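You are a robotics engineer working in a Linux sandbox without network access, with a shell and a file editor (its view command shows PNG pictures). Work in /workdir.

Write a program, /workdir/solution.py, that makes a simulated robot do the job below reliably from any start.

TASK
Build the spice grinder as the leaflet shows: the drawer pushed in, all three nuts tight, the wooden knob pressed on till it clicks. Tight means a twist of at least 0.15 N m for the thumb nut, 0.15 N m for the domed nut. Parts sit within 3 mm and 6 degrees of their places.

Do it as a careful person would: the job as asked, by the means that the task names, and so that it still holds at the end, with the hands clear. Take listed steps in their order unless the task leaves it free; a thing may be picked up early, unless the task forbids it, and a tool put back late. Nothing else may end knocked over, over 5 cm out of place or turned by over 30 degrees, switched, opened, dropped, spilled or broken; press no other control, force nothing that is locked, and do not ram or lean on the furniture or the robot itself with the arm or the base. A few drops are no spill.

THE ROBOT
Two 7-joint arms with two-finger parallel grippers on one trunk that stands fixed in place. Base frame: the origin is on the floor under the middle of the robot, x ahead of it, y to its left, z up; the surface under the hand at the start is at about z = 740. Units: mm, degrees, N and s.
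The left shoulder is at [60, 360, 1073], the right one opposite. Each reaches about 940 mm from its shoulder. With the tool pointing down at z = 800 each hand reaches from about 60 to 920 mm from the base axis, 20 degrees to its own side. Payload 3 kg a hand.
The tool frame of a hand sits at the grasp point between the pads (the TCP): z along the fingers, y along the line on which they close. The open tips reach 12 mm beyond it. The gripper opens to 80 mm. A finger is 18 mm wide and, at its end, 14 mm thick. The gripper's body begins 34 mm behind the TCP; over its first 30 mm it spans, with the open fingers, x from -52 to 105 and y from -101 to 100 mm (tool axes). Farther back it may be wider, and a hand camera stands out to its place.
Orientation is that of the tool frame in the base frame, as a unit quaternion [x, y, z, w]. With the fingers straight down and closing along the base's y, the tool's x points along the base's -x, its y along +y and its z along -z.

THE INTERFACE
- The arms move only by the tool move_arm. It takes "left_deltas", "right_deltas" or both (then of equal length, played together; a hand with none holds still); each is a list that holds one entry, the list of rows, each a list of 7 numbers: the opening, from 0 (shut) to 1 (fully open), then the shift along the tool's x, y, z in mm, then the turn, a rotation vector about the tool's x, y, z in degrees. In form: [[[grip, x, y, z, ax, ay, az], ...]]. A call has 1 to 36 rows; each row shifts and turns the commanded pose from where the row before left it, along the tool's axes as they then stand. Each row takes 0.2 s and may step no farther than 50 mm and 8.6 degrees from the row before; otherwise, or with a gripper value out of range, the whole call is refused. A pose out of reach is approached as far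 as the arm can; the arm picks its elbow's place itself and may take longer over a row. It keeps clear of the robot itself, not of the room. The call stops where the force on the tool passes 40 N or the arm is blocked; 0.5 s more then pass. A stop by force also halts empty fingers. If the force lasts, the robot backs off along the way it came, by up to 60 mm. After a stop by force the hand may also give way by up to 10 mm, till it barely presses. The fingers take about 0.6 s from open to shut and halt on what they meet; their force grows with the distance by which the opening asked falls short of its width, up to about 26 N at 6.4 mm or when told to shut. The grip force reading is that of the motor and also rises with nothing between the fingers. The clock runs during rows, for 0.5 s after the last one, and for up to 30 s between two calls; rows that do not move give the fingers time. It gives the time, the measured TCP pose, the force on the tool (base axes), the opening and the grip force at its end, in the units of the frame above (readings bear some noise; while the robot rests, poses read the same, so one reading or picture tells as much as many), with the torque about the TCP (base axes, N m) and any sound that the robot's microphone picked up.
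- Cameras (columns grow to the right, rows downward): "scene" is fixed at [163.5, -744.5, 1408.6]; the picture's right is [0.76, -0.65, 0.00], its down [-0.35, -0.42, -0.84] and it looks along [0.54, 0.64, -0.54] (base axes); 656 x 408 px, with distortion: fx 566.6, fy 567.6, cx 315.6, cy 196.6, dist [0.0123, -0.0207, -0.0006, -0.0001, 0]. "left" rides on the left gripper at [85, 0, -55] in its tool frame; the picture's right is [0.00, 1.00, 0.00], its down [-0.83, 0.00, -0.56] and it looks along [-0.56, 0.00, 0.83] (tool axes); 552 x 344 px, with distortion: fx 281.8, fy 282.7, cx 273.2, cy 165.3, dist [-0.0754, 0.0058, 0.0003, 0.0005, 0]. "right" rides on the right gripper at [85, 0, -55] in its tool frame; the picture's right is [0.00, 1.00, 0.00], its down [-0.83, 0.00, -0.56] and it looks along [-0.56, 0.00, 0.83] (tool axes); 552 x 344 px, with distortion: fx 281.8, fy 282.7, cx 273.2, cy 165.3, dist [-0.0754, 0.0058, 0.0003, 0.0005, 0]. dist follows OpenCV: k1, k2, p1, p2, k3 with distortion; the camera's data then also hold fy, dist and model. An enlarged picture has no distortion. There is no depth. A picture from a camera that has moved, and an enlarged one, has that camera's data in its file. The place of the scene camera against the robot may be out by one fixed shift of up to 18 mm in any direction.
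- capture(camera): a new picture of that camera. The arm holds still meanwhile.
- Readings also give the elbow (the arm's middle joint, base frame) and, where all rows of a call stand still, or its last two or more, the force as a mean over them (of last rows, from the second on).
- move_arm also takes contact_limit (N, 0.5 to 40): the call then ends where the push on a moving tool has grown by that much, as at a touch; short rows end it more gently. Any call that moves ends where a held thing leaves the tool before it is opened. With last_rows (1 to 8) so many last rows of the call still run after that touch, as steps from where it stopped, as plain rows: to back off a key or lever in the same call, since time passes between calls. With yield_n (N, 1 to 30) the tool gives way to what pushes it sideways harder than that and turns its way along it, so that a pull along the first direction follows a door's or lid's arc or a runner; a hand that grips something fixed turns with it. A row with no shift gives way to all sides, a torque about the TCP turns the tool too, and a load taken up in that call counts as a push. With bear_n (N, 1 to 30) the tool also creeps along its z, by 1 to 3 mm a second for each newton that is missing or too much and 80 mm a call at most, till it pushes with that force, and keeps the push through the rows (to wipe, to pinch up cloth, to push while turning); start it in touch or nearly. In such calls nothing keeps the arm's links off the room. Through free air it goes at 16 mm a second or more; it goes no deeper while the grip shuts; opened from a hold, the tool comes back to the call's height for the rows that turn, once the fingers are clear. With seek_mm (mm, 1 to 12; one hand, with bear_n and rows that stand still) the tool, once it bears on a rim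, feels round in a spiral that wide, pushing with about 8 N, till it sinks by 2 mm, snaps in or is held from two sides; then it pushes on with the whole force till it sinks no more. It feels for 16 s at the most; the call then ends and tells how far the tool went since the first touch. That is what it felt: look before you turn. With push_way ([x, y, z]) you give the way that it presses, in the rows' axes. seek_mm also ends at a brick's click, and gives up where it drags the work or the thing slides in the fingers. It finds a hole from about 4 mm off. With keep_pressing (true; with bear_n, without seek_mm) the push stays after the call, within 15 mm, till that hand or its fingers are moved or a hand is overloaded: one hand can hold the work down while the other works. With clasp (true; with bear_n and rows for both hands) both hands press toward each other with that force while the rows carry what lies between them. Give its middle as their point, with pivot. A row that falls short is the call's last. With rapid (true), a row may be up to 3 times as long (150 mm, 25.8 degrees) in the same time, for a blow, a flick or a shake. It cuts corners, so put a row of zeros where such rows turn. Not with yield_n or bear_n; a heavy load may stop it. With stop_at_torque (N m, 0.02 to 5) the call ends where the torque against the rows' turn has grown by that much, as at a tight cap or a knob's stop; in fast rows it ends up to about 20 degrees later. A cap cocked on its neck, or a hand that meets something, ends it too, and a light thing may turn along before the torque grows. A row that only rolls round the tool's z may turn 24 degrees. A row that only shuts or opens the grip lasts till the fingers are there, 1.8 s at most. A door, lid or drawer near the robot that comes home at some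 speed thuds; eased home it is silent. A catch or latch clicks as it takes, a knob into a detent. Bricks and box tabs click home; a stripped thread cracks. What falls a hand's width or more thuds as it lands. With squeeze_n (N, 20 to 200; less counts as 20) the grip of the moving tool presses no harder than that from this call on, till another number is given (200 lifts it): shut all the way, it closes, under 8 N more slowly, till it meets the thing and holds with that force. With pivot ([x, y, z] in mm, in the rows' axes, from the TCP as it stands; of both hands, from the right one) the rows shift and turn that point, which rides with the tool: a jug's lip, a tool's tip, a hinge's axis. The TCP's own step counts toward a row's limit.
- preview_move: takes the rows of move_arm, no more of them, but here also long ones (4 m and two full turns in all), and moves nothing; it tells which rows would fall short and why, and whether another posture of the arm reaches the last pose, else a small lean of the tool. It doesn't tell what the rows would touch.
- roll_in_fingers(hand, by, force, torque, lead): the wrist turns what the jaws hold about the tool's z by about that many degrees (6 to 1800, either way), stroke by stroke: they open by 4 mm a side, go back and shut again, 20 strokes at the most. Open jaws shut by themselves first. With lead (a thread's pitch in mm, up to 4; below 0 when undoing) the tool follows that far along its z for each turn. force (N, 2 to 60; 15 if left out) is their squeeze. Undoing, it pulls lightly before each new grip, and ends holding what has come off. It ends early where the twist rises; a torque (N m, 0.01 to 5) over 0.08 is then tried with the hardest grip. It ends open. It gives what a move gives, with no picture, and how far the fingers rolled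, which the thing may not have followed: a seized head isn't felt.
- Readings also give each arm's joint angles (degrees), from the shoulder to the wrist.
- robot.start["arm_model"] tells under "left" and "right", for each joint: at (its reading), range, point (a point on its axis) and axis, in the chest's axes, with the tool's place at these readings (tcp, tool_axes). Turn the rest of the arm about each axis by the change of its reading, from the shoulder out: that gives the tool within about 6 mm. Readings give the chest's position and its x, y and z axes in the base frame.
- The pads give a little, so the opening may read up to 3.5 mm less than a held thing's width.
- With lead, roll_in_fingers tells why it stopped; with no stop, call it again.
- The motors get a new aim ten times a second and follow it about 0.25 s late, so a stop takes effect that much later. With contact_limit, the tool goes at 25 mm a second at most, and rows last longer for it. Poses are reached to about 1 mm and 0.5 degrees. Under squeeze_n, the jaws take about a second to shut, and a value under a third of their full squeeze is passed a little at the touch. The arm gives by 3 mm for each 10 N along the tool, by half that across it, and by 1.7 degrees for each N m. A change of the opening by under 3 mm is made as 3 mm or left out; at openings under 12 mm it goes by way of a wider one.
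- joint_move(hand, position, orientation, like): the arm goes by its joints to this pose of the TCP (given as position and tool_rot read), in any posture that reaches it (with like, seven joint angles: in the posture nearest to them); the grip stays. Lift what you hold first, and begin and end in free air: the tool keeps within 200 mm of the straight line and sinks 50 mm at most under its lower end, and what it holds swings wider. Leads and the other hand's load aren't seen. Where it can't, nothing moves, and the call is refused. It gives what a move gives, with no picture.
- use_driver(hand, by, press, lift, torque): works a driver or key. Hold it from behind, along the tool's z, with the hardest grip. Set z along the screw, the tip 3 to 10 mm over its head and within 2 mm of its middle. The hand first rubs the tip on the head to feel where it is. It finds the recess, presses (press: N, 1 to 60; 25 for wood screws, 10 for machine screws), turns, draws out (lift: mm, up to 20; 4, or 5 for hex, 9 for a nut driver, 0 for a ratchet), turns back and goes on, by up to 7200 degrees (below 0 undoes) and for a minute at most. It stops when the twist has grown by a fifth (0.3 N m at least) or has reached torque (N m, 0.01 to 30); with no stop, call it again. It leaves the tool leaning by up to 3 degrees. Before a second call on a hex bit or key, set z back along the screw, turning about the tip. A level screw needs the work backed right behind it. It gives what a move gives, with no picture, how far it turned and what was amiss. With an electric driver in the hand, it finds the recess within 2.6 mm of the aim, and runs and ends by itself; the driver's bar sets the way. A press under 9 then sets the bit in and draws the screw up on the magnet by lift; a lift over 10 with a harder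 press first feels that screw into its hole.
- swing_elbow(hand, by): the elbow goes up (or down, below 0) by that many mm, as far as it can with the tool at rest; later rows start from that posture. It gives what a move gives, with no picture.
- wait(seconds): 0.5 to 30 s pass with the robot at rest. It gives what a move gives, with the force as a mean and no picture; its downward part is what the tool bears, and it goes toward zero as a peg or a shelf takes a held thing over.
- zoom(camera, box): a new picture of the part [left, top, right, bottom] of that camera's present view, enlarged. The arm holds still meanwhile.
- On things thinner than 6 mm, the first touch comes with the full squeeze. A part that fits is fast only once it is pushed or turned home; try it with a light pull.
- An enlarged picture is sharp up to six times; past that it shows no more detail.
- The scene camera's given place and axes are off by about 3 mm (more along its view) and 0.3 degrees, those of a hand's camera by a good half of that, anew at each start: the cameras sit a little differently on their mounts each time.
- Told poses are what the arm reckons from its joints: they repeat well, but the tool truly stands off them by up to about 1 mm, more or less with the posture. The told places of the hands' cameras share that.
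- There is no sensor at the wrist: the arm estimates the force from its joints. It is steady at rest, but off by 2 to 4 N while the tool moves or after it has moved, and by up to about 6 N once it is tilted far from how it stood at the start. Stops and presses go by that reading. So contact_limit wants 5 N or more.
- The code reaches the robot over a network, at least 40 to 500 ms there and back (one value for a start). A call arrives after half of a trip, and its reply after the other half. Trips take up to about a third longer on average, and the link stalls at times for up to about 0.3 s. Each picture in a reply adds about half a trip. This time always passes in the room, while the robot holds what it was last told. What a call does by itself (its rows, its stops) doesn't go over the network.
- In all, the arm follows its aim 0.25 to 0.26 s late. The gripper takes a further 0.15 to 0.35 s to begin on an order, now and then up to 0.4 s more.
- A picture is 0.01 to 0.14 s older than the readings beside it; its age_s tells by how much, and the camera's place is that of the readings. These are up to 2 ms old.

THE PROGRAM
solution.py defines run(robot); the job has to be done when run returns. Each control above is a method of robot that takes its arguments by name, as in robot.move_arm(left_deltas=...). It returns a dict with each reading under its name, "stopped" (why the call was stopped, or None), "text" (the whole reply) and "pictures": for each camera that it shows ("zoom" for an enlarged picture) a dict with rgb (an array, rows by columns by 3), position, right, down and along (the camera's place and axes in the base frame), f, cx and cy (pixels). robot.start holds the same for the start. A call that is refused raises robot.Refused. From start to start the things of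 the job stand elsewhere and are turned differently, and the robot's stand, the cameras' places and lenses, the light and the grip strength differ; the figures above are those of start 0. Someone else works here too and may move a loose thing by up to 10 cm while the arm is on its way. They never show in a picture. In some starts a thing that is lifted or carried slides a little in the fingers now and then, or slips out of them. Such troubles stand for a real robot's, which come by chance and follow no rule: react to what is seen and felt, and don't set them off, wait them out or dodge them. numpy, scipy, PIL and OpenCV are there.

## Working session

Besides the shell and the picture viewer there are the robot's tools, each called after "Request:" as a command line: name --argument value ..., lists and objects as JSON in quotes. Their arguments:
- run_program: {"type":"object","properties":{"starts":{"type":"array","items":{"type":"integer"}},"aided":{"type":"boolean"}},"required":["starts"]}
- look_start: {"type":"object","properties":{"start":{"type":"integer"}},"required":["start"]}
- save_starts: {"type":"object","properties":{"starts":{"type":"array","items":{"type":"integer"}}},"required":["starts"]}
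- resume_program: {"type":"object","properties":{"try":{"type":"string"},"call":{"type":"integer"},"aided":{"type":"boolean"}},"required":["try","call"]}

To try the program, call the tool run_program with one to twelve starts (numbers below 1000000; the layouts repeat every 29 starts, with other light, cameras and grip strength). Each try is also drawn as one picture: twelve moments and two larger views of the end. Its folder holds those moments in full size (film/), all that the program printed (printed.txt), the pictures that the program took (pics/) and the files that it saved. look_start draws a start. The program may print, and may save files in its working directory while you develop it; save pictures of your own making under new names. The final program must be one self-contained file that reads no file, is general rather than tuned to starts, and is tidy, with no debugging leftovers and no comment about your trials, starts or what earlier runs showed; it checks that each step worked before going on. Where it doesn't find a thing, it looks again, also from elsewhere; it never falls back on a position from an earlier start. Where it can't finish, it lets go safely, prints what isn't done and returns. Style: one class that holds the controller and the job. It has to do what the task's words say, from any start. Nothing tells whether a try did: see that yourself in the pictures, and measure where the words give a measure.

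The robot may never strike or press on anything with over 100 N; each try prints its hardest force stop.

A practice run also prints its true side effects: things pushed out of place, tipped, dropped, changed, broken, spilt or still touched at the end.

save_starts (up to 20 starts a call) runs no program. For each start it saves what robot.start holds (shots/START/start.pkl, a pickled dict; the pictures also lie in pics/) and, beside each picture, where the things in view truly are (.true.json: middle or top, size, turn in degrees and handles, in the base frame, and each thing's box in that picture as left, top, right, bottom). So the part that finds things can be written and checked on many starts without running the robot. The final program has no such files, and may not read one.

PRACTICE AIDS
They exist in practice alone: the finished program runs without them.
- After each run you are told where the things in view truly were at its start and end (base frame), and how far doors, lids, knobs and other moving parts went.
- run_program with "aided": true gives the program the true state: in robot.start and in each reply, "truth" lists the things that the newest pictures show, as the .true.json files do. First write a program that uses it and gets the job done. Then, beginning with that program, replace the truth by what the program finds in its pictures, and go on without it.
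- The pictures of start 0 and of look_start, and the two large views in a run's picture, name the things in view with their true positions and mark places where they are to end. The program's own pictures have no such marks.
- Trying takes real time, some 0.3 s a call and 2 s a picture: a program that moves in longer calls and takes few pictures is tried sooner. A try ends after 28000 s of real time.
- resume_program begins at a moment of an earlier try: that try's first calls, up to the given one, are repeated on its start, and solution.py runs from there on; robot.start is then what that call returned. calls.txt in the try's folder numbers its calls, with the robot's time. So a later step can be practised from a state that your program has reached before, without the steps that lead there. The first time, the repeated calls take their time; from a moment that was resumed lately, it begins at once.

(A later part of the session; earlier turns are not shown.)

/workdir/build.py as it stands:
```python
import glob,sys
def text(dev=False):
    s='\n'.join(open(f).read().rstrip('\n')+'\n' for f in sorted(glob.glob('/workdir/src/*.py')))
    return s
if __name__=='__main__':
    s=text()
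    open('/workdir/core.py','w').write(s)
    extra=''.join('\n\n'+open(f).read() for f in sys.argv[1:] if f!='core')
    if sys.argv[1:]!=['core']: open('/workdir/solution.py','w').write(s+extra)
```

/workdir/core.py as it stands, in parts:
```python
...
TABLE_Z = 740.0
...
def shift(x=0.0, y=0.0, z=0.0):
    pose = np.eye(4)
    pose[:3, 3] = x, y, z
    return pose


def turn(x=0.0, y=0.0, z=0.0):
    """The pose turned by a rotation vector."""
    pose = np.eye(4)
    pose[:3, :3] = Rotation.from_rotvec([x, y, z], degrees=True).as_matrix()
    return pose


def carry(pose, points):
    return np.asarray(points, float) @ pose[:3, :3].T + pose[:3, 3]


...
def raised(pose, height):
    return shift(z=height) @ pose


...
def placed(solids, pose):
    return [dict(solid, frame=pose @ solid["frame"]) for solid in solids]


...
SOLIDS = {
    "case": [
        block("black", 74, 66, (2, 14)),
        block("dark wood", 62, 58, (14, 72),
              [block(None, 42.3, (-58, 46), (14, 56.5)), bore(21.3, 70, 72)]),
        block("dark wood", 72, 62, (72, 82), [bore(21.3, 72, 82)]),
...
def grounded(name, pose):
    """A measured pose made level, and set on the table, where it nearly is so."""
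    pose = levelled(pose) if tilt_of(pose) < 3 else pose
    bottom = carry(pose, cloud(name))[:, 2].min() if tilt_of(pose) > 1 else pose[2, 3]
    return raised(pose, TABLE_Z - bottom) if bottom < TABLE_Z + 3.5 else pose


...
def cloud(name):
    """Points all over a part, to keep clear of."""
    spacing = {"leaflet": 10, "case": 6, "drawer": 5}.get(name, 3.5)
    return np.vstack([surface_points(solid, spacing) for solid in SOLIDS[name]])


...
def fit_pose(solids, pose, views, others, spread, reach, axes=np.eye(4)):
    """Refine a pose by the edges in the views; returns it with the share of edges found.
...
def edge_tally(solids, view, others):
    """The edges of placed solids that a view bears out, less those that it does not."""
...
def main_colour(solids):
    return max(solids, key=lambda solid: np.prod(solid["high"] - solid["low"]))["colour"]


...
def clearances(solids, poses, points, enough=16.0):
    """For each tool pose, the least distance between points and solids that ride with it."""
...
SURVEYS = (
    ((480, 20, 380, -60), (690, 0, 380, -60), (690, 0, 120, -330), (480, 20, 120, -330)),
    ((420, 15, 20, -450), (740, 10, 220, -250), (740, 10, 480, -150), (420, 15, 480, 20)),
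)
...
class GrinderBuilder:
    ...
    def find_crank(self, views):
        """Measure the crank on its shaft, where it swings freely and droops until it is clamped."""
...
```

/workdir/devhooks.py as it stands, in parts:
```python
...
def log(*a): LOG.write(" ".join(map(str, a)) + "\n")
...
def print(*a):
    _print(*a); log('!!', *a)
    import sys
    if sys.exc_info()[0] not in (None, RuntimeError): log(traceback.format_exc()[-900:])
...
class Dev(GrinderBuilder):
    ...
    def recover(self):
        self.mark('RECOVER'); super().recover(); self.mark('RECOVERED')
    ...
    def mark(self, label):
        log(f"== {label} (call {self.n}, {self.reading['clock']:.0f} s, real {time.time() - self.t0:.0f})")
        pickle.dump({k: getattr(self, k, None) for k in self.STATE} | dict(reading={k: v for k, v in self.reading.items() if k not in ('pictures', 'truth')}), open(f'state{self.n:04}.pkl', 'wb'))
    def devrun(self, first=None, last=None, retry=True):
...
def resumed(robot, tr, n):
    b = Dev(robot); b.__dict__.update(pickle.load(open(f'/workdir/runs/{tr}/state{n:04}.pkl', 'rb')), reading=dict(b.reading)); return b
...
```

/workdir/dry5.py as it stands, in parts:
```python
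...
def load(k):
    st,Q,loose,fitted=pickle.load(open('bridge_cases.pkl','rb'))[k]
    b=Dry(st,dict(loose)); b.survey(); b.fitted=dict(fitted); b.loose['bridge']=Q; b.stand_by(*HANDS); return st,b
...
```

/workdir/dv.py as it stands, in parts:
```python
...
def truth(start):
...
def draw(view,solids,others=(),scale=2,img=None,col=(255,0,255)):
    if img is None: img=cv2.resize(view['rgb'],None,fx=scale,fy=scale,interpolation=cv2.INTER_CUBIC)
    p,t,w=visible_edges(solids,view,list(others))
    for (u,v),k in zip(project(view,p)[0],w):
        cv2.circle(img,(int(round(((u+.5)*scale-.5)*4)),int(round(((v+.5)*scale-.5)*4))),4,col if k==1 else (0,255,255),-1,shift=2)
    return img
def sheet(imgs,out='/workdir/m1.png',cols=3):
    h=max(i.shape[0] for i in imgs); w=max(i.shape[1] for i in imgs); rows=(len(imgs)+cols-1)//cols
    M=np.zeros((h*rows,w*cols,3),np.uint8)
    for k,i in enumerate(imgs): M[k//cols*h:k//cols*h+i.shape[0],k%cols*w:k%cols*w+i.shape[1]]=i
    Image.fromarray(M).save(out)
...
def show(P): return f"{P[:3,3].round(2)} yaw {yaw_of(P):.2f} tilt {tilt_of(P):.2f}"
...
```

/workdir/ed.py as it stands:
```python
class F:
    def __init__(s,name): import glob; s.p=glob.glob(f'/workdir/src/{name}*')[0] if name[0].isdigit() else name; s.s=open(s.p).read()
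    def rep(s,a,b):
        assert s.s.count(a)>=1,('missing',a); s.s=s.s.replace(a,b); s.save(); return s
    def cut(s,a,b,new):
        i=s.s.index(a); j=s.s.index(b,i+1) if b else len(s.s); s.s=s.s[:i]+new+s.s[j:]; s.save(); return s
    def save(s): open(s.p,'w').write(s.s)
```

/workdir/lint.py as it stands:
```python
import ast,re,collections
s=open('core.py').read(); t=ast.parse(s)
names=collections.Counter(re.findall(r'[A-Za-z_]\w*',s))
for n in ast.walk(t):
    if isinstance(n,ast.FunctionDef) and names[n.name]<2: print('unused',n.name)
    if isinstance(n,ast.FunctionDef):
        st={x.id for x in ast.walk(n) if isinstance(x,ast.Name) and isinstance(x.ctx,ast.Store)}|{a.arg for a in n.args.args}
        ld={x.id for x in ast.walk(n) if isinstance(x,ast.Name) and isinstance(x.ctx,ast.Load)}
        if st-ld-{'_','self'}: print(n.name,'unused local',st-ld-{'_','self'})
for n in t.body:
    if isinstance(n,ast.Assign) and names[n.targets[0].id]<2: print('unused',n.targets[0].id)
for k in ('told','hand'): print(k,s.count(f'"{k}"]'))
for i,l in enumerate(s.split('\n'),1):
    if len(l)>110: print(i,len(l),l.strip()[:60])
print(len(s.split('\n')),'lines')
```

```bash
cd /workdir && export OMP_NUM_THREADS=1; cat > t71.py <<'EOF'
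from dv import *
def lv(run,n):
    v=pickle.load(open(f'runs/{run}/v{n:04}.pkl','rb')); v['rgb']=np.ascontiguousarray(cv2.imdecode(v['png'],1)[...,::-1]); return v
def propped(name, pose):
    middle = shift(*carry(pose, cloud(name)).mean(axis=0))
    poses = [middle @ turn(*carry(turn(z=angle), (tilt, 0, 0))) @ inv(middle) @ pose for tilt in (10, 22) for angle in range(0, 360, 45)]
    return [raised(pose, TABLE_Z - carry(pose, cloud(name))[:, 2].min()) for pose in poses]
ims=[]
for run,ns,name,h in (('079_start9',(53,57),'drawer',22.5),('079_start5',(883,886),'collar',4.5)):
    V=[lv(run,n) for n in ns]; P=V[0]['poses'][name]; others=[s for n,Q in V[0]['poses'].items() if n!=name for s in placed(SOLIDS[n],Q)]
    print(name,show(P),V[-1]['truth'][name]); res=[]; t=time.time()
    for g in [P]+propped(name,P):
        pose=g
        for spread in ((3, 3, 1, 1, 1, 4), (1, 1, 2, 5, 5, 2)):
            pose,q = fit_pose(SOLIDS[name], pose, V, others, spread, 8)
        res.append((sum(edge_tally(placed(SOLIDS[name],pose),v,others) for v in V),q,pose))
    print(time.time()-t)
    for T,q,pose in [res[0]]+sorted(res,key=lambda r:-r[0])[:5]: print(f'  {T:.0f} q{q:.2f}',carry(pose,(0,0,h)),show(pose))
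    best=max(res,key=lambda r:r[0])[2]
    ims+=[draw(v,placed(SOLIDS[name],best),others,1) for v in V]
sheet(ims,cols=2)
EOF
python t71.py
```

```text
drawer [ 647.86 -112.52  740.  ] yaw -13.82 tilt 0.00 [{'name': 'grinder drawer', 'centre': [645.0, -112.0, 775.0], 'size': [90.0, 126.0, 45.0], 'yaw': -15.0, 'tilt': 10, 'foot_top_z': [740.0, 810.0]}]
4.20802116394043
  35 q0.33 [ 648.05 -108.77  763.3 ] [ 646.59 -109.1   740.85] yaw -14.68 tilt 3.82
  141 q0.47 [ 646.98 -110.35  776.12] [ 644.75 -113.45  753.95] yaw -14.83 tilt 9.79
  96 q0.43 [ 646.77 -111.72  775.19] [ 644.53 -115.62  753.15] yaw -14.96 tilt 11.53
  53 q0.35 [ 645.97 -114.65  768.68] [ 644.89 -112.99  746.26] yaw -14.86 tilt 5.07
  49 q0.33 [ 646.05 -112.27  771.74] [ 644.05 -114.67  749.45] yaw -15.17 tilt 7.98
  44 q0.33 [ 645.87 -111.48  773.36] [ 645.26 -113.46  750.96] yaw -14.19 tilt 5.30
collar [511.27 -27.37 740.  ] yaw -0.00 tilt 0.00 [{'name': 'notched collar', 'centre': [509.0, -26.0, 751.0], 'size': [40.0, 40.0, 9.0], 'yaw': -167.0, 'tilt': 21, 'foot_top_z': [738.0, 765.0]}]
2.1358156204223633
  41 q0.30 [510.68 -27.52 748.29] [510.82 -27.89 743.8 ] yaw 0.02 tilt 4.96
  85 q0.38 [509.11 -25.95 752.95] [509.17 -27.66 748.79] yaw 0.34 tilt 22.30
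  81 q0.42 [509.54 -26.26 752.76] [509.09 -27.74 748.54] yaw 1.68 tilt 20.03
  65 q0.38 [509.69 -26.58 751.89] [509.42 -27.88 747.59] yaw 1.47 tilt 17.27
  61 q0.36 [510.9  -27.79 747.68] [511.55 -28.63 743.31] yaw -0.27 tilt 13.69
  59 q0.34 [509.53 -25.84 753.58] [510.44 -27.25 749.41] yaw -0.43 tilt 21.93
```

View /workdir/m1.png

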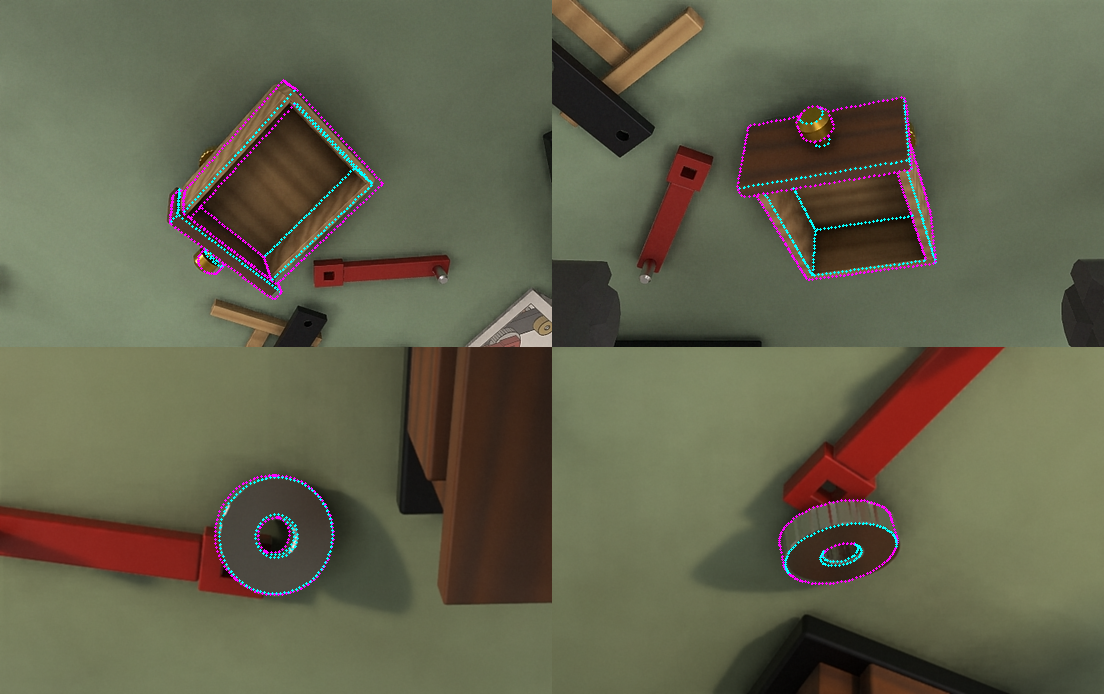

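```bash
cd /workdir && export OMP_NUM_THREADS=1; python - <<'EOF'
from ed import F
F('25').rep('''def lies(name):
''','''def propped(name, pose):
    """The poses near a given one in which a part may lean on another thing."""
    middle = shift(*carry(pose, cloud(name)).mean(axis=0))
    poses = [middle @ turn(*carry(turn(z=angle), (tilt, 0, 0))) @ inv(middle) @ pose
             for tilt in (10, 22) for angle in range(0, 360, 45)]
    return [raised(pose, TABLE_Z - carry(pose, cloud(name))[:, 2].min()) for pose in poses]


def lies(name):
''')
f=F('60')
f.rep('''        for spread in ((3, 3, 1, 1, 1, 4), (1, 1, 2, 5, 5, 2)):
            pose = fit_pose(SOLIDS[name], pose, views, others, spread, 8)[0]
        self.loose[name] = grounded(name, pose)
''','''        overlaps = clearances(SOLIDS[name], [pose], self.points(name))[0] < -1
        poses = [pose, *propped(name, pose)] if overlaps else [pose]
        for spread in ((3, 3, 1, 1, 1, 4), (1, 1, 2, 5, 5, 2)):
            poses = [fit_pose(SOLIDS[name], pose, views, others, spread, 8)[0] for pose in poses]
        tallies = [sum(edge_tally(placed(SOLIDS[name], pose), view, others) for view in views)
                   for pose in poses]
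        self.loose[name] = grounded(name, poses[np.argmax(tallies)])
''')
f.rep('''        for _, pose in sorted(options, key=lambda option: -option[0]):
            if all(norm((pose - other)[:2, 3]) > 40 for other in poses):
                poses.append(pose)
''','''        alike = [solid["frame"] for solid in known if solid["colour"] == main_colour(SOLIDS[name])]
        for _, pose in sorted(options, key=lambda option: -option[0]):
            if (all(norm((pose - other)[:2, 3]) > 40 for other in poses)
                    and all(norm((pose - other)[:2, 3]) > 8 for other in alike)):
                poses.append(pose)
''')
f.rep('''        views, known = [], []
        for stations in SURVEYS:
''','''        views, known, before = [], [], dict(self.loose)
        for stations in SURVEYS:
''')
f.rep('''        if "crank" in self.fitted:
            self.find_crank(views)
        self.misses''','''        if self.wanted in self.loose and self.wanted not in missing:
            covered = {name: before[name] for name in missing if name in before and self.fell_on(before[name])}
            self.loose.update(covered)
            missing = [name for name in missing if name not in covered]
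        if "crank" in self.fitted:
            self.find_crank(views)
        self.misses''')
f.rep('''    def facing(self, case, views):''','''    def fell_on(self, place):
        """Whether the part that was last taken now hides a place."""
        points = carry(self.loose[self.wanted], cloud(self.wanted))
        return norm(points[:, :2] - place[:2, 3], axis=1).min() < 5

    def facing(self, case, views):''')
EOF
python -c "import dv"; python lint.py; grep -n "def main_colour" -A6 src/*.py | cut -c1-140; cat > e1.py <<'EOF'
def run(robot):
    b=resumed(robot,'079_start9',27); b.mark('A'); b.mishaps=[]
    b.recover(); log(show(b.loose['drawer']), b.truth.get('drawer'))
    b.devrun('case','ring')
EOF
python build.py devhooks.py e1.py; sed -n 25,28p runs/079_start9/calls.txt
```

```text
unused __init__
told 0
hand 13
1491 111 covered = {name: before[name] for name in missing if name in
2495 lines
src/40_search.py:174:def main_colour(solids):
src/40_search.py-175-    return max(solids, key=lambda solid: np.prod(solid["high"] - solid["low"]))["colour"]
25 60.1 s move_arm
26 61.6 s move_arm
27 63.9 s move_arm
28 65.2 s move_arm
```

Request:
resume_program --try "079_start9" --call 27 --aided true

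```text
start 9: the program ran to its end; ended at 284 s after 128 calls; force stops 0; side effects: none; picture: runs/080_start9/film.png
truly, at the start (base frame, mm): spice grinder case middle [888.0, 46.0, 813.0], turned 59.0 degrees; grinder drawer middle [694.0, 4.0, 762.0], turned -4.0 degrees; grinding ring middle [452.0, -6.0, 751.0], turned -169.0 degrees; cone shaft middle [738.0, 270.0, 791.0], turned -72.0 degrees; copper hopper middle [511.0, 257.0, 761.0], turned 42.0 degrees; iron bridge middle [749.0, -258.0, 754.0], turned -83.0 degrees; white bushing middle [816.0, -286.0, 747.0], turned 31.0 degrees; notched collar middle [672.0, -137.0, 744.0], turned -76.0 degrees; red crank middle [768.0, -128.0, 752.0], turned 35.0 degrees; thumb nut middle [652.0, -391.0, 747.0], turned 119.0 degrees; thumb nut middle [610.0, -112.0, 747.0], turned 163.0 degrees; domed nut middle [850.0, -201.0, 749.0], turned -9.0 degrees; wooden knob middle [474.0, -307.0, 754.0], turned -170.0 degrees; grinder parts rest middle [721.0, -261.0, 745.0], turned -83.0 degrees
truly, at the end (base frame, mm): spice grinder case middle [641.0, 81.0, 813.0], turned 16.0 degrees; grinder drawer middle [648.0, 60.0, 776.0], turned 16.0 degrees; grinding ring middle [641.0, 82.0, 821.0], turned 162.0 degrees; cone shaft middle [738.0, 270.0, 791.0], turned -72.0 degrees; copper hopper middle [511.0, 257.0, 761.0], turned 42.0 degrees; iron bridge middle [749.0, -258.0, 754.0], turned -83.0 degrees; white bushing middle [816.0, -286.0, 747.0], turned 31.0 degrees; notched collar middle [672.0, -137.0, 744.0], turned -76.0 degrees; red crank middle [768.0, -128.0, 752.0], turned 35.0 degrees; thumb nut middle [652.0, -391.0, 747.0], turned 119.0 degrees; thumb nut middle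 [609.0, -113.0, 747.0], turned 163.0 degrees; domed nut middle [850.0, -201.0, 749.0], turned -9.0 degrees; wooden knob middle [474.0, -307.0, 754.0], turned -170.0 degrees; grinder parts rest middle [721.0, -261.0, 745.0], turned -83.0 degrees
```

```bash
cd /workdir && export OMP_NUM_THREADS=1; python - <<'EOF'
from ed import F
f=F('60')
f.cut('''        if self.wanted in self.loose and self.wanted not in missing:''','''        if "crank" in self.fitted:
            self.find_crank(views)''','''        for name in (before.keys() - {self.wanted}) & set(missing):
            if self.wanted in self.loose and self.hides(self.wanted, before[name]):
                self.loose[name] = before[name]
                missing.remove(name)
''')
f.cut('''    def fell_on(self, place):''','''    def facing(self, case, views):''','''    def hides(self, name, place):
        """Whether a part has come to lie over a place."""
        return norm(carry(self.loose[name], cloud(name))[:, :2] - place[:2, 3], axis=1).min() < 5

''')
EOF
python -c "import dv"; python lint.py; rm -rf src_v9; cp -r src src_v9
python build.py devhooks.py e4.py
```

```text
unused __init__
told 0
hand 13
2494 lines
```

Request:
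run_program --starts '[0,2,4,6,8,10,12,14,16,18,20,22]' --aided true

```text
start 0: the program ran to its end; ended at 2582 s after 1394 calls; force stops 0; side effects: none; picture: runs/081_start0/film.png
truly, at the start (base frame, mm): spice grinder case middle [726.0, 45.0, 813.0], turned 67.0 degrees; grinder drawer middle [537.0, 155.0, 762.0], turned -121.0 degrees; grinding ring middle [503.0, 8.0, 751.0], turned -130.0 degrees; cone shaft middle [743.0, 229.0, 791.0], turned -116.0 degrees; copper hopper middle [515.0, 315.0, 761.0], turned 106.0 degrees; iron bridge middle [758.0, -213.0, 754.0], turned -84.0 degrees; white bushing middle [811.0, -134.0, 747.0], turned -85.0 degrees; notched collar middle [528.0, -116.0, 744.0], turned 111.0 degrees; red crank middle [574.0, -133.0, 758.0], turned 7.0 degrees; thumb nut middle [526.0, -266.0, 747.0], turned 1.0 degrees; thumb nut middle [693.0, -366.0, 747.0], turned -23.0 degrees; domed nut middle [593.0, 26.0, 749.0], turned -48.0 degrees; wooden knob middle [417.0, -63.0, 754.0], turned 151.0 degrees; grinder parts rest middle [730.0, -217.0, 745.0], turned -84.0 degrees
truly, at the end (base frame, mm): spice grinder case middle [698.0, 101.0, 813.0], turned -131.0 degrees; grinder drawer middle [681.0, 115.0, 776.0], turned -131.0 degrees; grinding ring middle [698.0, 101.0, 821.0], turned 79.0 degrees; cone shaft middle [697.0, 100.0, 861.0], turned -141.0 degrees; copper hopper middle [697.0, 101.0, 843.0], turned 104.0 degrees; iron bridge middle [697.0, 101.0, 868.0], turned 48.0 degrees; notched collar middle [697.0, 100.0, 885.0], turned 124.0 degrees; red crank middle [668.0, 68.0, 903.0], turned -131.0 degrees; thumb nut middle [658.0, 56.0, 879.0], turned 101.0 degrees; thumb nut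 middle [738.0, 146.0, 879.0], turned -39.0 degrees; domed nut middle [697.0, 100.0, 909.0], turned 138.0 degrees; wooden knob middle [638.0, 34.0, 918.0], turned 127.0 degrees
case: the domed nut was dropped
case: the drawer was dropped
drawer: the drawer is not where it was
ring: the ring was dropped
shaft: the shaft was dropped
bridge: the bridge was dropped
second thumb nut: the second thumb nut was dropped
second thumb nut: the second thumb nut slipped out of the fingers
bushing: the bushing was dropped
collar: the crank was dropped
domed nut: the domed nut slipped out of the fingers
domed nut: the domed nut slipped out of the fingers
knob: the knob slipped out of the fingers
knob: the knob was dropped

start 2: the program ran to its end; ended at 2389 s after 1013 calls; force stops 0; side effects: none; picture: runs/081_start2/film.png
truly, at the start (base frame, mm): spice grinder case middle [669.0, 47.0, 813.0], turned -88.0 degrees; grinder drawer middle [835.0, 28.0, 762.0], turned -154.0 degrees; grinding ring middle [683.0, 217.0, 751.0], turned 140.0 degrees; cone shaft middle [776.0, 317.0, 791.0], turned -78.0 degrees; copper hopper middle [643.0, 406.0, 761.0], turned -63.0 degrees; iron bridge middle [758.0, -156.0, 754.0], turned -98.0 degrees; white bushing middle [442.0, 148.0, 747.0], turned -54.0 degrees; notched collar middle [514.0, -270.0, 744.0], turned -155.0 degrees; red crank middle [407.0, -101.0, 752.0], turned 118.0 degrees; thumb nut middle [486.0, 8.0, 747.0], turned 109.0 degrees; thumb nut middle [490.0, 91.0, 747.0], turned 153.0 degrees; domed nut middle [542.0, -13.0, 749.0], turned 172.0 degrees; wooden knob middle [599.0, -81.0, 754.0], turned -130.0 degrees; grinder parts rest middle [730.0, -152.0, 745.0], turned -98.0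 degrees; leaflet middle [949.0, -279.0, 873.0], turned -90.0 degrees
truly, at the end (base frame, mm): spice grinder case middle [669.0, 47.0, 813.0], turned -87.0 degrees; grinder drawer middle [647.0, 46.0, 776.0], turned -87.0 degrees; grinding ring middle [669.0, 46.0, 821.0], turned -138.0 degrees; cone shaft middle [669.0, 45.0, 861.0], turned 174.0 degrees; copper hopper middle [669.0, 47.0, 843.0], turned -91.0 degrees; iron bridge middle [669.0, 47.0, 868.0], turned -88.0 degrees; white bushing middle [669.0, 46.0, 873.0], turned -163.0 degrees; notched collar middle [669.0, 46.0, 885.0], turned -155.0 degrees; red crank middle [671.0, 2.0, 903.0], turned -87.0 degrees; thumb nut middle [671.0, -13.0, 879.0], turned -149.0 degrees; thumb nut middle [666.0, 107.0, 879.0], turned -58.0 degrees; domed nut middle [669.0, 45.0, 909.0], turned -178.0 degrees; wooden knob middle [673.0, -43.0, 918.0], turned -29.0 degrees
drawer: the drawer was dropped
ring: the ring was dropped
first thumb nut: the first thumb nut was dropped
bushing: the bushing was dropped
crank: the crank was dropped
domed nut: the domed nut was dropped
knob: the knob was dropped

start 4: the program ran to its end; ended at 1889 s after 920 calls; force stops 0; side effects: none; picture: runs/081_start4/film.png
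truly, at the start (base frame, mm): spice grinder case middle [828.0, 62.0, 813.0], turned -23.0 degrees; grinder drawer middle [602.0, 101.0, 762.0], turned -106.0 degrees; grinding ring middle [766.0, -79.0, 751.0], turned 175.0 degrees; cone shaft middle [783.0, 221.0, 791.0], turned -101.0 degrees; copper hopper middle [660.0, 252.0, 761.0], turned -158.0 degrees; iron bridge middle [733.0, -284.0, 754.0], turned -110.0 degrees; white bushing middle [445.0, 95.0, 747.0], turned 152.0 degrees; notched collar middle [560.0, -285.0, 744.0], turned -103.0 degrees; red crank middle [621.0, -462.0, 752.0], turned 129.0 degrees; thumb nut middle [514.0, -140.0, 747.0], turned 179.0 degrees; thumb nut middle [732.0, -174.0, 747.0], turned 62.0 degrees; domed nut middle [563.0, -48.0, 749.0], turned -19.0 degrees; wooden knob middle [447.0, -191.0, 754.0], turned -63.0 degrees; grinder parts rest middle [707.0, -275.0, 745.0], turned -110.0 degrees
truly, at the end (base frame, mm): spice grinder case middle [686.0, 59.0, 813.0], turned -85.0 degrees; grinder drawer middle [664.0, 56.0, 776.0], turned -85.0 degrees; grinding ring middle [686.0, 58.0, 821.0], turned 135.0 degrees; cone shaft middle [686.0, 57.0, 861.0], turned -94.0 degrees; copper hopper middle [686.0, 59.0, 843.0], turned 176.0 degrees; iron bridge middle [686.0, 59.0, 868.0], turned -86.0 degrees; white bushing middle [686.0, 58.0, 873.0], turned 79.0 degrees; notched collar middle [686.0, 58.0, 885.0], turned -83.0 degrees; red crank middle [690.0, 14.0, 903.0], turned -85.0 degrees; thumb nut middle [691.0, -1.0, 879.0], turned -115.0 degrees; thumb nut middle [681.0, 118.0, 879.0], turned -13.0 degrees; domed nut middle [686.0, 57.0, 909.0], turned -130.0 degrees; wooden knob middle [694.0, -31.0, 918.0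], turned -165.0 degrees
case: the drawer was dropped
shaft: the shaft was dropped
shaft: the shaft is not where it was
first thumb nut: the first thumb nut was dropped
second thumb nut: the second thumb nut was dropped
collar: the collar was dropped
knob: the knob was dropped

start 6: the program ran to its end; ended at 2330 s after 1097 calls; force stops 0; side effects: none; picture: runs/081_start6/film.png
truly, at the start (base frame, mm): spice grinder case middle [526.0, 133.0, 813.0], turned 178.0 degrees; grinder drawer middle [889.0, 80.0, 762.0], turned -104.0 degrees; grinding ring middle [675.0, -63.0, 751.0], turned 136.0 degrees; cone shaft middle [722.0, 243.0, 791.0], turned -69.0 degrees; copper hopper middle [593.0, 352.0, 761.0], turned 9.0 degrees; iron bridge middle [775.0, -215.0, 754.0], turned -102.0 degrees; white bushing middle [781.0, 48.0, 747.0], turned -52.0 degrees; notched collar middle [590.0, -5.0, 744.0], turned -31.0 degrees; red crank middle [574.0, -163.0, 752.0], turned 55.0 degrees; thumb nut middle [603.0, -420.0, 747.0], turned -163.0 degrees; thumb nut middle [749.0, 98.0, 747.0], turned -175.0 degrees; domed nut middle [671.0, 16.0, 749.0], turned 79.0 degrees; wooden knob middle [638.0, -344.0, 754.0], turned 14.0 degrees; grinder parts rest middle [748.0, -209.0, 745.0], turned -102.0 degrees
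truly, at the end (base frame, mm): spice grinder case middle [558.0, 101.0, 813.0], turned -151.0 degrees; grinder drawer middle [547.0, 120.0, 776.0], turned -151.0 degrees; grinding ring middle [557.0, 101.0, 821.0], turned 112.0 degrees; cone shaft middle [557.0, 101.0, 861.0], turned 21.0 degrees; copper hopper middle [558.0, 101.0, 843.0], turned 8.0 degrees; iron bridge middle [558.0, 102.0, 868.0], turned -152.0 degrees; notched collar middle [557.0, 101.0, 885.0], turned -127.0 degrees; red crank middle [519.0, 80.0, 903.0], turned -150.0 degrees; thumb nut middle [610.0, 130.0, 879.0], turned 123.0 degrees; thumb nut middle [505.0, 72.0, 879.0], turned -78.0 degrees; domed nut middle [557.0, 101.0, 909.0], turned -151.0 degrees; wooden knob middle [480.0, 57.0, 918.0], turned 49.0 degrees
case: the collar was dropped
drawer: the drawer was dropped
bridge: the bridge was dropped
first thumb nut: the first thumb nut was dropped
bushing: the bushing was dropped
crank: the crank was dropped
domed nut: the domed nut was dropped
knob: the knob was dropped

start 8: the program ran to its end; ended at 2417 s after 1290 calls; force stops 0; side effects: none; picture: runs/081_start8/film.png
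truly, at the start (base frame, mm): spice grinder case middle [755.0, 59.0, 813.0], turned -1.0 degrees; grinder drawer middle [560.0, 97.0, 762.0], turned 123.0 degrees; grinding ring middle [881.0, 346.0, 751.0], turned -97.0 degrees; cone shaft middle [719.0, 261.0, 791.0], turned -112.0 degrees; copper hopper middle [573.0, 299.0, 761.0], turned 141.0 degrees; iron bridge middle [772.0, -236.0, 754.0], turned -107.0 degrees; white bushing middle [710.0, -73.0, 747.0], turned -55.0 degrees; notched collar middle [508.0, -149.0, 744.0], turned -40.0 degrees; red crank middle [432.0, -196.0, 752.0], turned -99.0 degrees; thumb nut middle [791.0, -85.0, 747.0], turned -144.0 degrees; thumb nut middle [598.0, -85.0, 747.0], turned -130.0 degrees; domed nut middle [893.0, -108.0, 749.0], turned -51.0 degrees; wooden knob middle [642.0, -218.0, 754.0], turned 114.0 degrees; grinder parts rest middle [745.0, -227.0, 745.0], turned -107.0 degrees; leaflet middle [960.0, -362.0, 873.0], turned -91.0 degrees
truly, at the end (base frame, mm): spice grinder case middle [622.0, 39.0, 813.0], turned -101.0 degrees; grinder drawer middle [600.0, 43.0, 776.0], turned -101.0 degrees; grinding ring middle [622.0, 39.0, 821.0], turned -141.0 degrees; cone shaft middle [621.0, 38.0, 861.0], turned -110.0 degrees; copper hopper middle [621.0, 38.0, 843.0], turned 158.0 degrees; iron bridge middle [621.0, 39.0, 868.0], turned -101.0 degrees; notched collar middle [621.0, 38.0, 885.0], turned 3.0 degrees; red crank middle [613.0, -4.0, 903.0], turned -101.0 degrees; thumb nut middle [633.0, 97.0, 879.0], turned 151.0 degrees; thumb nut middle [610.0, -20.0, 879.0], turned -105.0 degrees; domed nut middle [621.0, 38.0, 909.0], turned -12.0 degrees; wooden knob middle [604.0, -49.0, 917.0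], turned 4.0 degrees
case: the drawer was dropped
ring: the ring was dropped
shaft: the shaft was dropped
hopper: the hopper was dropped
first thumb nut: the first thumb nut was dropped
second thumb nut: the second thumb nut was dropped
collar: the collar was dropped
collar: the collar is not seated
crank: the crank was dropped
knob: the knob was dropped

start 10: the program ran to its end; ended at 2868 s after 1356 calls; force stops 0; side effects: none; picture: runs/081_start10/film.png
truly, at the start (base frame, mm): spice grinder case middle [661.0, -20.0, 813.0], turned 76.0 degrees; grinder drawer middle [512.0, 222.0, 762.0], turned 19.0 degrees; grinding ring middle [794.0, -32.0, 751.0], turned -107.0 degrees; cone shaft middle [694.0, 117.0, 791.0], turned -75.0 degrees; copper hopper middle [681.0, 301.0, 761.0], turned 91.0 degrees; iron bridge middle [736.0, -300.0, 754.0], turned -90.0 degrees; white bushing middle [674.0, -219.0, 747.0], turned -160.0 degrees; notched collar middle [578.0, -158.0, 744.0], turned -107.0 degrees; red crank middle [548.0, -239.0, 752.0], turned 0.0 degrees; thumb nut middle [517.0, 78.0, 747.0], turned -150.0 degrees; thumb nut middle [676.0, -146.0, 747.0], turned 56.0 degrees; domed nut middle [819.0, -242.0, 749.0], turned 24.0 degrees; wooden knob middle [612.0, -300.0, 754.0], turned 149.0 degrees; grinder parts rest middle [708.0, -300.0, 745.0], turned -90.0 degrees
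truly, at the end (base frame, mm): spice grinder case middle [619.0, 3.0, 813.0], turned -6.0 degrees; grinder drawer middle [617.0, -19.0, 776.0], turned -6.0 degrees; grinding ring middle [620.0, 2.0, 821.0], turned 20.0 degrees; cone shaft middle [620.0, 2.0, 861.0], turned 165.0 degrees; copper hopper middle [619.0, 1.0, 843.0], turned 84.0 degrees; iron bridge middle [619.0, 3.0, 868.0], turned 174.0 degrees; notched collar middle [620.0, 2.0, 885.0], turned -153.0 degrees; red crank middle [663.0, -2.0, 903.0], turned -6.0 degrees; thumb nut middle [559.0, 9.0, 879.0], turned 82.0 degrees; thumb nut middle [679.0, -3.0, 879.0], turned 144.0 degrees; domed nut middle [620.0, 2.0, 909.0], turned -142.0 degrees; wooden knob middle [708.0, -7.0, 918.0], turned -20.0 degrees
case: the left hand met something
drawer: the drawer was dropped
ring: the ring was dropped
bridge: the bridge was dropped
first thumb nut: the right hand met something
first thumb nut: the right hand met something
first thumb nut: the right hand met something
first thumb nut: the right hand met something
first thumb nut: the first thumb nut was dropped
bushing: the bushing slipped out of the fingers
collar: the collar was dropped
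collar: the collar slipped out of the fingers
domed nut: the domed nut was dropped
knob: the knob was dropped

start 12: the program ran to its end; ended at 2282 s after 1116 calls; force stops 0; side effects: none; picture: runs/081_start12/film.png
truly, at the start (base frame, mm): spice grinder case middle [531.0, 252.0, 813.0], turned 107.0 degrees; grinder drawer middle [529.0, 40.0, 762.0], turned 83.0 degrees; grinding ring middle [884.0, 271.0, 751.0], turned 74.0 degrees; cone shaft middle [662.0, 291.0, 791.0], turned -120.0 degrees; copper hopper middle [731.0, 425.0, 761.0], turned 87.0 degrees; iron bridge middle [747.0, -207.0, 754.0], turned -95.0 degrees; white bushing middle [556.0, -212.0, 747.0], turned 145.0 degrees; notched collar middle [776.0, -55.0, 744.0], turned -95.0 degrees; red crank middle [651.0, -268.0, 752.0], turned -85.0 degrees; thumb nut middle [549.0, -126.0, 747.0], turned 33.0 degrees; thumb nut middle [811.0, -186.0, 747.0], turned -127.0 degrees; domed nut middle [457.0, -209.0, 749.0], turned -44.0 degrees; wooden knob middle [550.0, -66.0, 754.0], turned -29.0 degrees; grinder parts rest middle [719.0, -205.0, 745.0], turned -95.0 degrees
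truly, at the end (base frame, mm): spice grinder case middle [619.0, 39.0, 813.0], turned -140.0 degrees; grinder drawer middle [605.0, 56.0, 776.0], turned -140.0 degrees; grinding ring middle [618.0, 39.0, 821.0], turned 70.0 degrees; cone shaft middle [618.0, 38.0, 861.0], turned 31.0 degrees; copper hopper middle [619.0, 39.0, 843.0], turned 82.0 degrees; iron bridge middle [619.0, 39.0, 868.0], turned -141.0 degrees; notched collar middle [618.0, 39.0, 885.0], turned 162.0 degrees; red crank middle [585.0, 11.0, 903.0], turned -140.0 degrees; thumb nut middle [572.0, 1.0, 879.0], turned 110.0 degrees; thumb nut middle [665.0, 77.0, 879.0], turned -173.0 degrees; domed nut middle [618.0, 38.0, 909.0], turned 129.0 degrees; wooden knob middle [550.0, -18.0, 918.0], turned -156.0 degrees
case: the drawer was dropped
ring: the ring was dropped
shaft: the shaft was dropped
second thumb nut: the second thumb nut was dropped
bushing: the bushing was dropped
collar: the collar was dropped
domed nut: the domed nut was dropped
knob: the knob was dropped

start 14: the program ran to its end; ended at 2189 s after 1055 calls; force stops 0; side effects: none; picture: runs/081_start14/film.png
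truly, at the start (base frame, mm): spice grinder case middle [752.0, 54.0, 813.0], turned 100.0 degrees; grinder drawer middle [468.0, 102.0, 762.0], turned 90.0 degrees; grinding ring middle [817.0, 211.0, 751.0], turned 161.0 degrees; cone shaft middle [713.0, 339.0, 791.0], turned -103.0 degrees; copper hopper middle [529.0, 266.0, 761.0], turned 36.0 degrees; iron bridge middle [804.0, -164.0, 754.0], turned -107.0 degrees; white bushing middle [810.0, 280.0, 747.0], turned 114.0 degrees; notched collar middle [544.0, -318.0, 744.0], turned 141.0 degrees; red crank middle [606.0, -140.0, 752.0], turned 5.0 degrees; thumb nut middle [606.0, 153.0, 747.0], turned -24.0 degrees; thumb nut middle [584.0, 26.0, 747.0], turned -113.0 degrees; domed nut middle [563.0, -58.0, 749.0], turned -141.0 degrees; wooden knob middle [594.0, -217.0, 754.0], turned 74.0 degrees; grinder parts rest middle [778.0, -155.0, 745.0], turned -107.0 degrees; leaflet middle [983.0, -165.0, 873.0], turned -88.0 degrees
truly, at the end (base frame, mm): spice grinder case middle [713.0, -9.0, 813.0], turned -133.0 degrees; grinder drawer middle [697.0, 6.0, 776.0], turned -133.0 degrees; grinding ring middle [712.0, -10.0, 821.0], turned 132.0 degrees; cone shaft middle [712.0, -10.0, 861.0], turned -142.0 degrees; copper hopper middle [712.0, -9.0, 843.0], turned 37.0 degrees; iron bridge middle [713.0, -9.0, 868.0], turned -133.0 degrees; notched collar middle [712.0, -9.0, 885.0], turned 136.0 degrees; red crank middle [683.0, -41.0, 903.0], turned -133.0 degrees; thumb nut middle [672.0, -53.0, 879.0], turned 138.0 degrees; thumb nut middle [754.0, 35.0, 879.0], turned -176.0 degrees; domed nut middle [712.0, -10.0, 909.0], turned -133.0 degrees; wooden knob middle [652.0, -74.0, 918.0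], turned -52.0 degrees
ring: the ring was dropped
first thumb nut: the first thumb nut was dropped
collar: the collar was dropped
crank: the crank was dropped
domed nut: the domed nut was dropped
domed nut: the domed nut is out of reach
domed nut: the domed nut is out of reach

start 16: the program ran to its end; ended at 2589 s after 1140 calls; force stops 0; side effects: none; picture: runs/081_start16/film.png
truly, at the start (base frame, mm): spice grinder case middle [694.0, 52.0, 813.0], turned 56.0 degrees; grinder drawer middle [604.0, 292.0, 762.0], turned 66.0 degrees; grinding ring middle [857.0, 186.0, 751.0], turned 86.0 degrees; cone shaft middle [723.0, 199.0, 791.0], turned -55.0 degrees; copper hopper middle [616.0, 429.0, 761.0], turned -172.0 degrees; iron bridge middle [808.0, -180.0, 754.0], turned -90.0 degrees; white bushing middle [512.0, 43.0, 747.0], turned 135.0 degrees; notched collar middle [613.0, -289.0, 744.0], turned -127.0 degrees; red crank middle [854.0, -30.0, 752.0], turned 96.0 degrees; thumb nut middle [753.0, -76.0, 747.0], turned 79.0 degrees; thumb nut middle [578.0, -193.0, 747.0], turned -97.0 degrees; domed nut middle [483.0, -43.0, 749.0], turned 109.0 degrees; wooden knob middle [625.0, -94.0, 754.0], turned -137.0 degrees; grinder parts rest middle [780.0, -180.0, 745.0], turned -90.0 degrees; leaflet middle [1026.0, -300.0, 873.0], turned -95.0 degrees
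truly, at the end (base frame, mm): spice grinder case middle [639.0, 77.0, 813.0], turned -162.0 degrees; grinder drawer middle [632.0, 98.0, 776.0], turned -162.0 degrees; grinding ring middle [639.0, 77.0, 821.0], turned 123.0 degrees; cone shaft middle [638.0, 77.0, 861.0], turned 100.0 degrees; copper hopper middle [640.0, 77.0, 843.0], turned -173.0 degrees; iron bridge middle [639.0, 77.0, 868.0], turned -162.0 degrees; notched collar middle [638.0, 77.0, 886.0], turned -117.0 degrees; red crank middle [597.0, 63.0, 903.0], turned -161.0 degrees; thumb nut middle [582.0, 58.0, 879.0], turned -25.0 degrees; domed nut middle [638.0, 77.0, 909.0], turned -162.0 degrees; wooden knob middle [554.0, 49.0, 918.0], turned -38.0 degrees
drawer: the drawer was dropped
ring: the ring was dropped
ring: the ring slipped out of the fingers
shaft: the shaft was dropped
hopper: the hopper was dropped
bridge: the bridge was dropped
bushing: the bushing was dropped
crank: the crank was dropped
knob: the knob was dropped

start 18: the program ran to its end; ended at 2117 s after 953 calls; force stops 0; side effects: none; picture: runs/081_start18/film.png
truly, at the start (base frame, mm): spice grinder case middle [491.0, 107.0, 813.0], turned -122.0 degrees; grinder drawer middle [742.0, 33.0, 762.0], turned -172.0 degrees; grinding ring middle [847.0, 277.0, 751.0], turned -16.0 degrees; cone shaft middle [775.0, 184.0, 791.0], turned -130.0 degrees; copper hopper middle [590.0, 321.0, 761.0], turned 146.0 degrees; iron bridge middle [743.0, -159.0, 754.0], turned -90.0 degrees; white bushing middle [857.0, 40.0, 747.0], turned -61.0 degrees; notched collar middle [776.0, -276.0, 744.0], turned 161.0 degrees; red crank middle [640.0, -323.0, 752.0], turned 81.0 degrees; thumb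 nut middle [557.0, -160.0, 747.0], turned 70.0 degrees; thumb nut middle [506.0, -68.0, 747.0], turned 174.0 degrees; domed nut middle [580.0, -292.0, 749.0], turned 73.0 degrees; wooden knob middle [477.0, -174.0, 754.0], turned 92.0 degrees; grinder parts rest middle [715.0, -159.0, 745.0], turned -90.0 degrees
truly, at the end (base frame, mm): spice grinder case middle [578.0, 59.0, 813.0], turned -105.0 degrees; grinder drawer middle [557.0, 64.0, 776.0], turned -105.0 degrees; grinding ring middle [578.0, 59.0, 821.0], turned -15.0 degrees; cone shaft middle [578.0, 58.0, 861.0], turned 66.0 degrees; copper hopper middle [578.0, 59.0, 843.0], turned 160.0 degrees; iron bridge middle [579.0, 59.0, 868.0], turned -105.0 degrees; notched collar middle [578.0, 59.0, 885.0], turned -124.0 degrees; red crank middle [567.0, 16.0, 903.0], turned -105.0 degrees; thumb nut middle [593.0, 117.0, 879.0], turned -45.0 degrees; thumb nut middle [563.0, 1.0, 879.0], turned -179.0 degrees; domed nut middle [578.0, 58.0, 909.0], turned -151.0 degrees; wooden knob middle [555.0, -27.0, 918.0], turned -33.0 degrees
ring: the ring was dropped
shaft: the shaft was dropped
bridge: the bridge was dropped
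first thumb nut: the first thumb nut was dropped
second thumb nut: the second thumb nut was dropped
collar: the collar was dropped

start 20: the program ran to its end; ended at 1846 s after 967 calls; force stops 0; side effects: none; picture: runs/081_start20/film.png
truly, at the start (base frame, mm): spice grinder case middle [748.0, 81.0, 813.0], turned -10.0 degrees; grinder drawer middle [598.0, 230.0, 762.0], turned -100.0 degrees; grinding ring middle [708.0, 375.0, 751.0], turned -132.0 degrees; cone shaft middle [845.0, 214.0, 791.0], turned -96.0 degrees; copper hopper middle [558.0, 402.0, 761.0], turned 155.0 degrees; iron bridge middle [771.0, -220.0, 754.0], turned -92.0 degrees; white bushing middle [364.0, -111.0, 747.0], turned -79.0 degrees; notched collar middle [507.0, 106.0, 744.0], turned -30.0 degrees; red crank middle [580.0, 53.0, 752.0], turned 79.0 degrees; thumb nut middle [523.0, -54.0, 747.0], turned -175.0 degrees; thumb nut middle [717.0, -86.0, 747.0], turned 64.0 degrees; domed nut middle [685.0, -333.0, 749.0], turned -45.0 degrees; wooden knob middle [491.0, 25.0, 754.0], turned -147.0 degrees; grinder parts rest middle [743.0, -219.0, 745.0], turned -92.0 degrees; leaflet middle [928.0, -322.0, 873.0], turned -93.0 degrees
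truly, at the end (base frame, mm): spice grinder case middle [642.0, 62.0, 813.0], turned -15.0 degrees; grinder drawer middle [636.0, 41.0, 776.0], turned -15.0 degrees; grinding ring middle [643.0, 62.0, 821.0], turned -96.0 degrees; cone shaft middle [643.0, 62.0, 861.0], turned 156.0 degrees; copper hopper middle [642.0, 63.0, 843.0], turned 152.0 degrees; iron bridge middle [642.0, 62.0, 868.0], turned 165.0 degrees; notched collar middle [642.0, 62.0, 885.0], turned -1.0 degrees; red crank middle [685.0, 51.0, 903.0], turned -15.0 degrees; thumb nut middle [700.0, 47.0, 879.0], turned 154.0 degrees; thumb nut middle [584.0, 78.0, 879.0], turned -40.0 degrees; domed nut middle [643.0, 62.0, 909.0], turned 75.0 degrees; wooden knob middle [728.0, 40.0, 918.0], turned -78.0 degrees
drawer: the drawer was dropped
ring: the ring was dropped
hopper: the hopper was dropped
bridge: the bridge is not where it was
knob: the knob was dropped

start 22: the program ran to its end; ended at 2227 s after 1035 calls; force stops 0; side effects: none; picture: runs/081_start22/film.png
truly, at the start (base frame, mm): spice grinder case middle [746.0, -19.0, 813.0], turned -82.0 degrees; grinder drawer middle [655.0, 253.0, 762.0], turned 108.0 degrees; grinding ring middle [824.0, 115.0, 751.0], turned -168.0 degrees; cone shaft middle [862.0, 265.0, 791.0], turned -106.0 degrees; copper hopper middle [799.0, 389.0, 761.0], turned -85.0 degrees; iron bridge middle [786.0, -209.0, 754.0], turned -62.0 degrees; white bushing middle [672.0, -384.0, 747.0], turned 77.0 degrees; notched collar middle [579.0, -41.0, 744.0], turned -123.0 degrees; red crank middle [422.0, -75.0, 752.0], turned 67.0 degrees; thumb nut middle [605.0, -307.0, 747.0], turned 26.0 degrees; thumb nut middle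 [577.0, -244.0, 747.0], turned -84.0 degrees; domed nut middle [533.0, -107.0, 749.0], turned -158.0 degrees; wooden knob middle [591.0, -404.0, 754.0], turned 155.0 degrees
truly, at the end (base frame, mm): spice grinder case middle [623.0, -1.0, 813.0], turned -120.0 degrees; grinder drawer middle [603.0, 10.0, 776.0], turned -120.0 degrees; grinding ring middle [622.0, -2.0, 821.0], turned -136.0 degrees; cone shaft middle [621.0, -2.0, 861.0], turned 52.0 degrees; copper hopper middle [622.0, -1.0, 843.0], turned -81.0 degrees; iron bridge middle [622.0, -1.0, 868.0], turned 60.0 degrees; notched collar middle [622.0, -1.0, 885.0], turned -115.0 degrees; red crank middle [600.0, -39.0, 903.0], turned -119.0 degrees; thumb nut middle [653.0, 51.0, 879.0], turned -93.0 degrees; thumb nut middle [593.0, -53.0, 879.0], turned -43.0 degrees; domed nut middle [621.0, -2.0, 909.0], turned -165.0 degrees; wooden knob middle [578.0, -78.0, 918.0], turned -14.0 degrees
case: the ring was dropped
drawer: the drawer was dropped
shaft: the shaft was dropped
hopper: the hopper was dropped
first thumb nut: the first thumb nut was dropped
second thumb nut: the second thumb nut was dropped
domed nut: the domed nut was dropped
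knob: the knob was dropped
```

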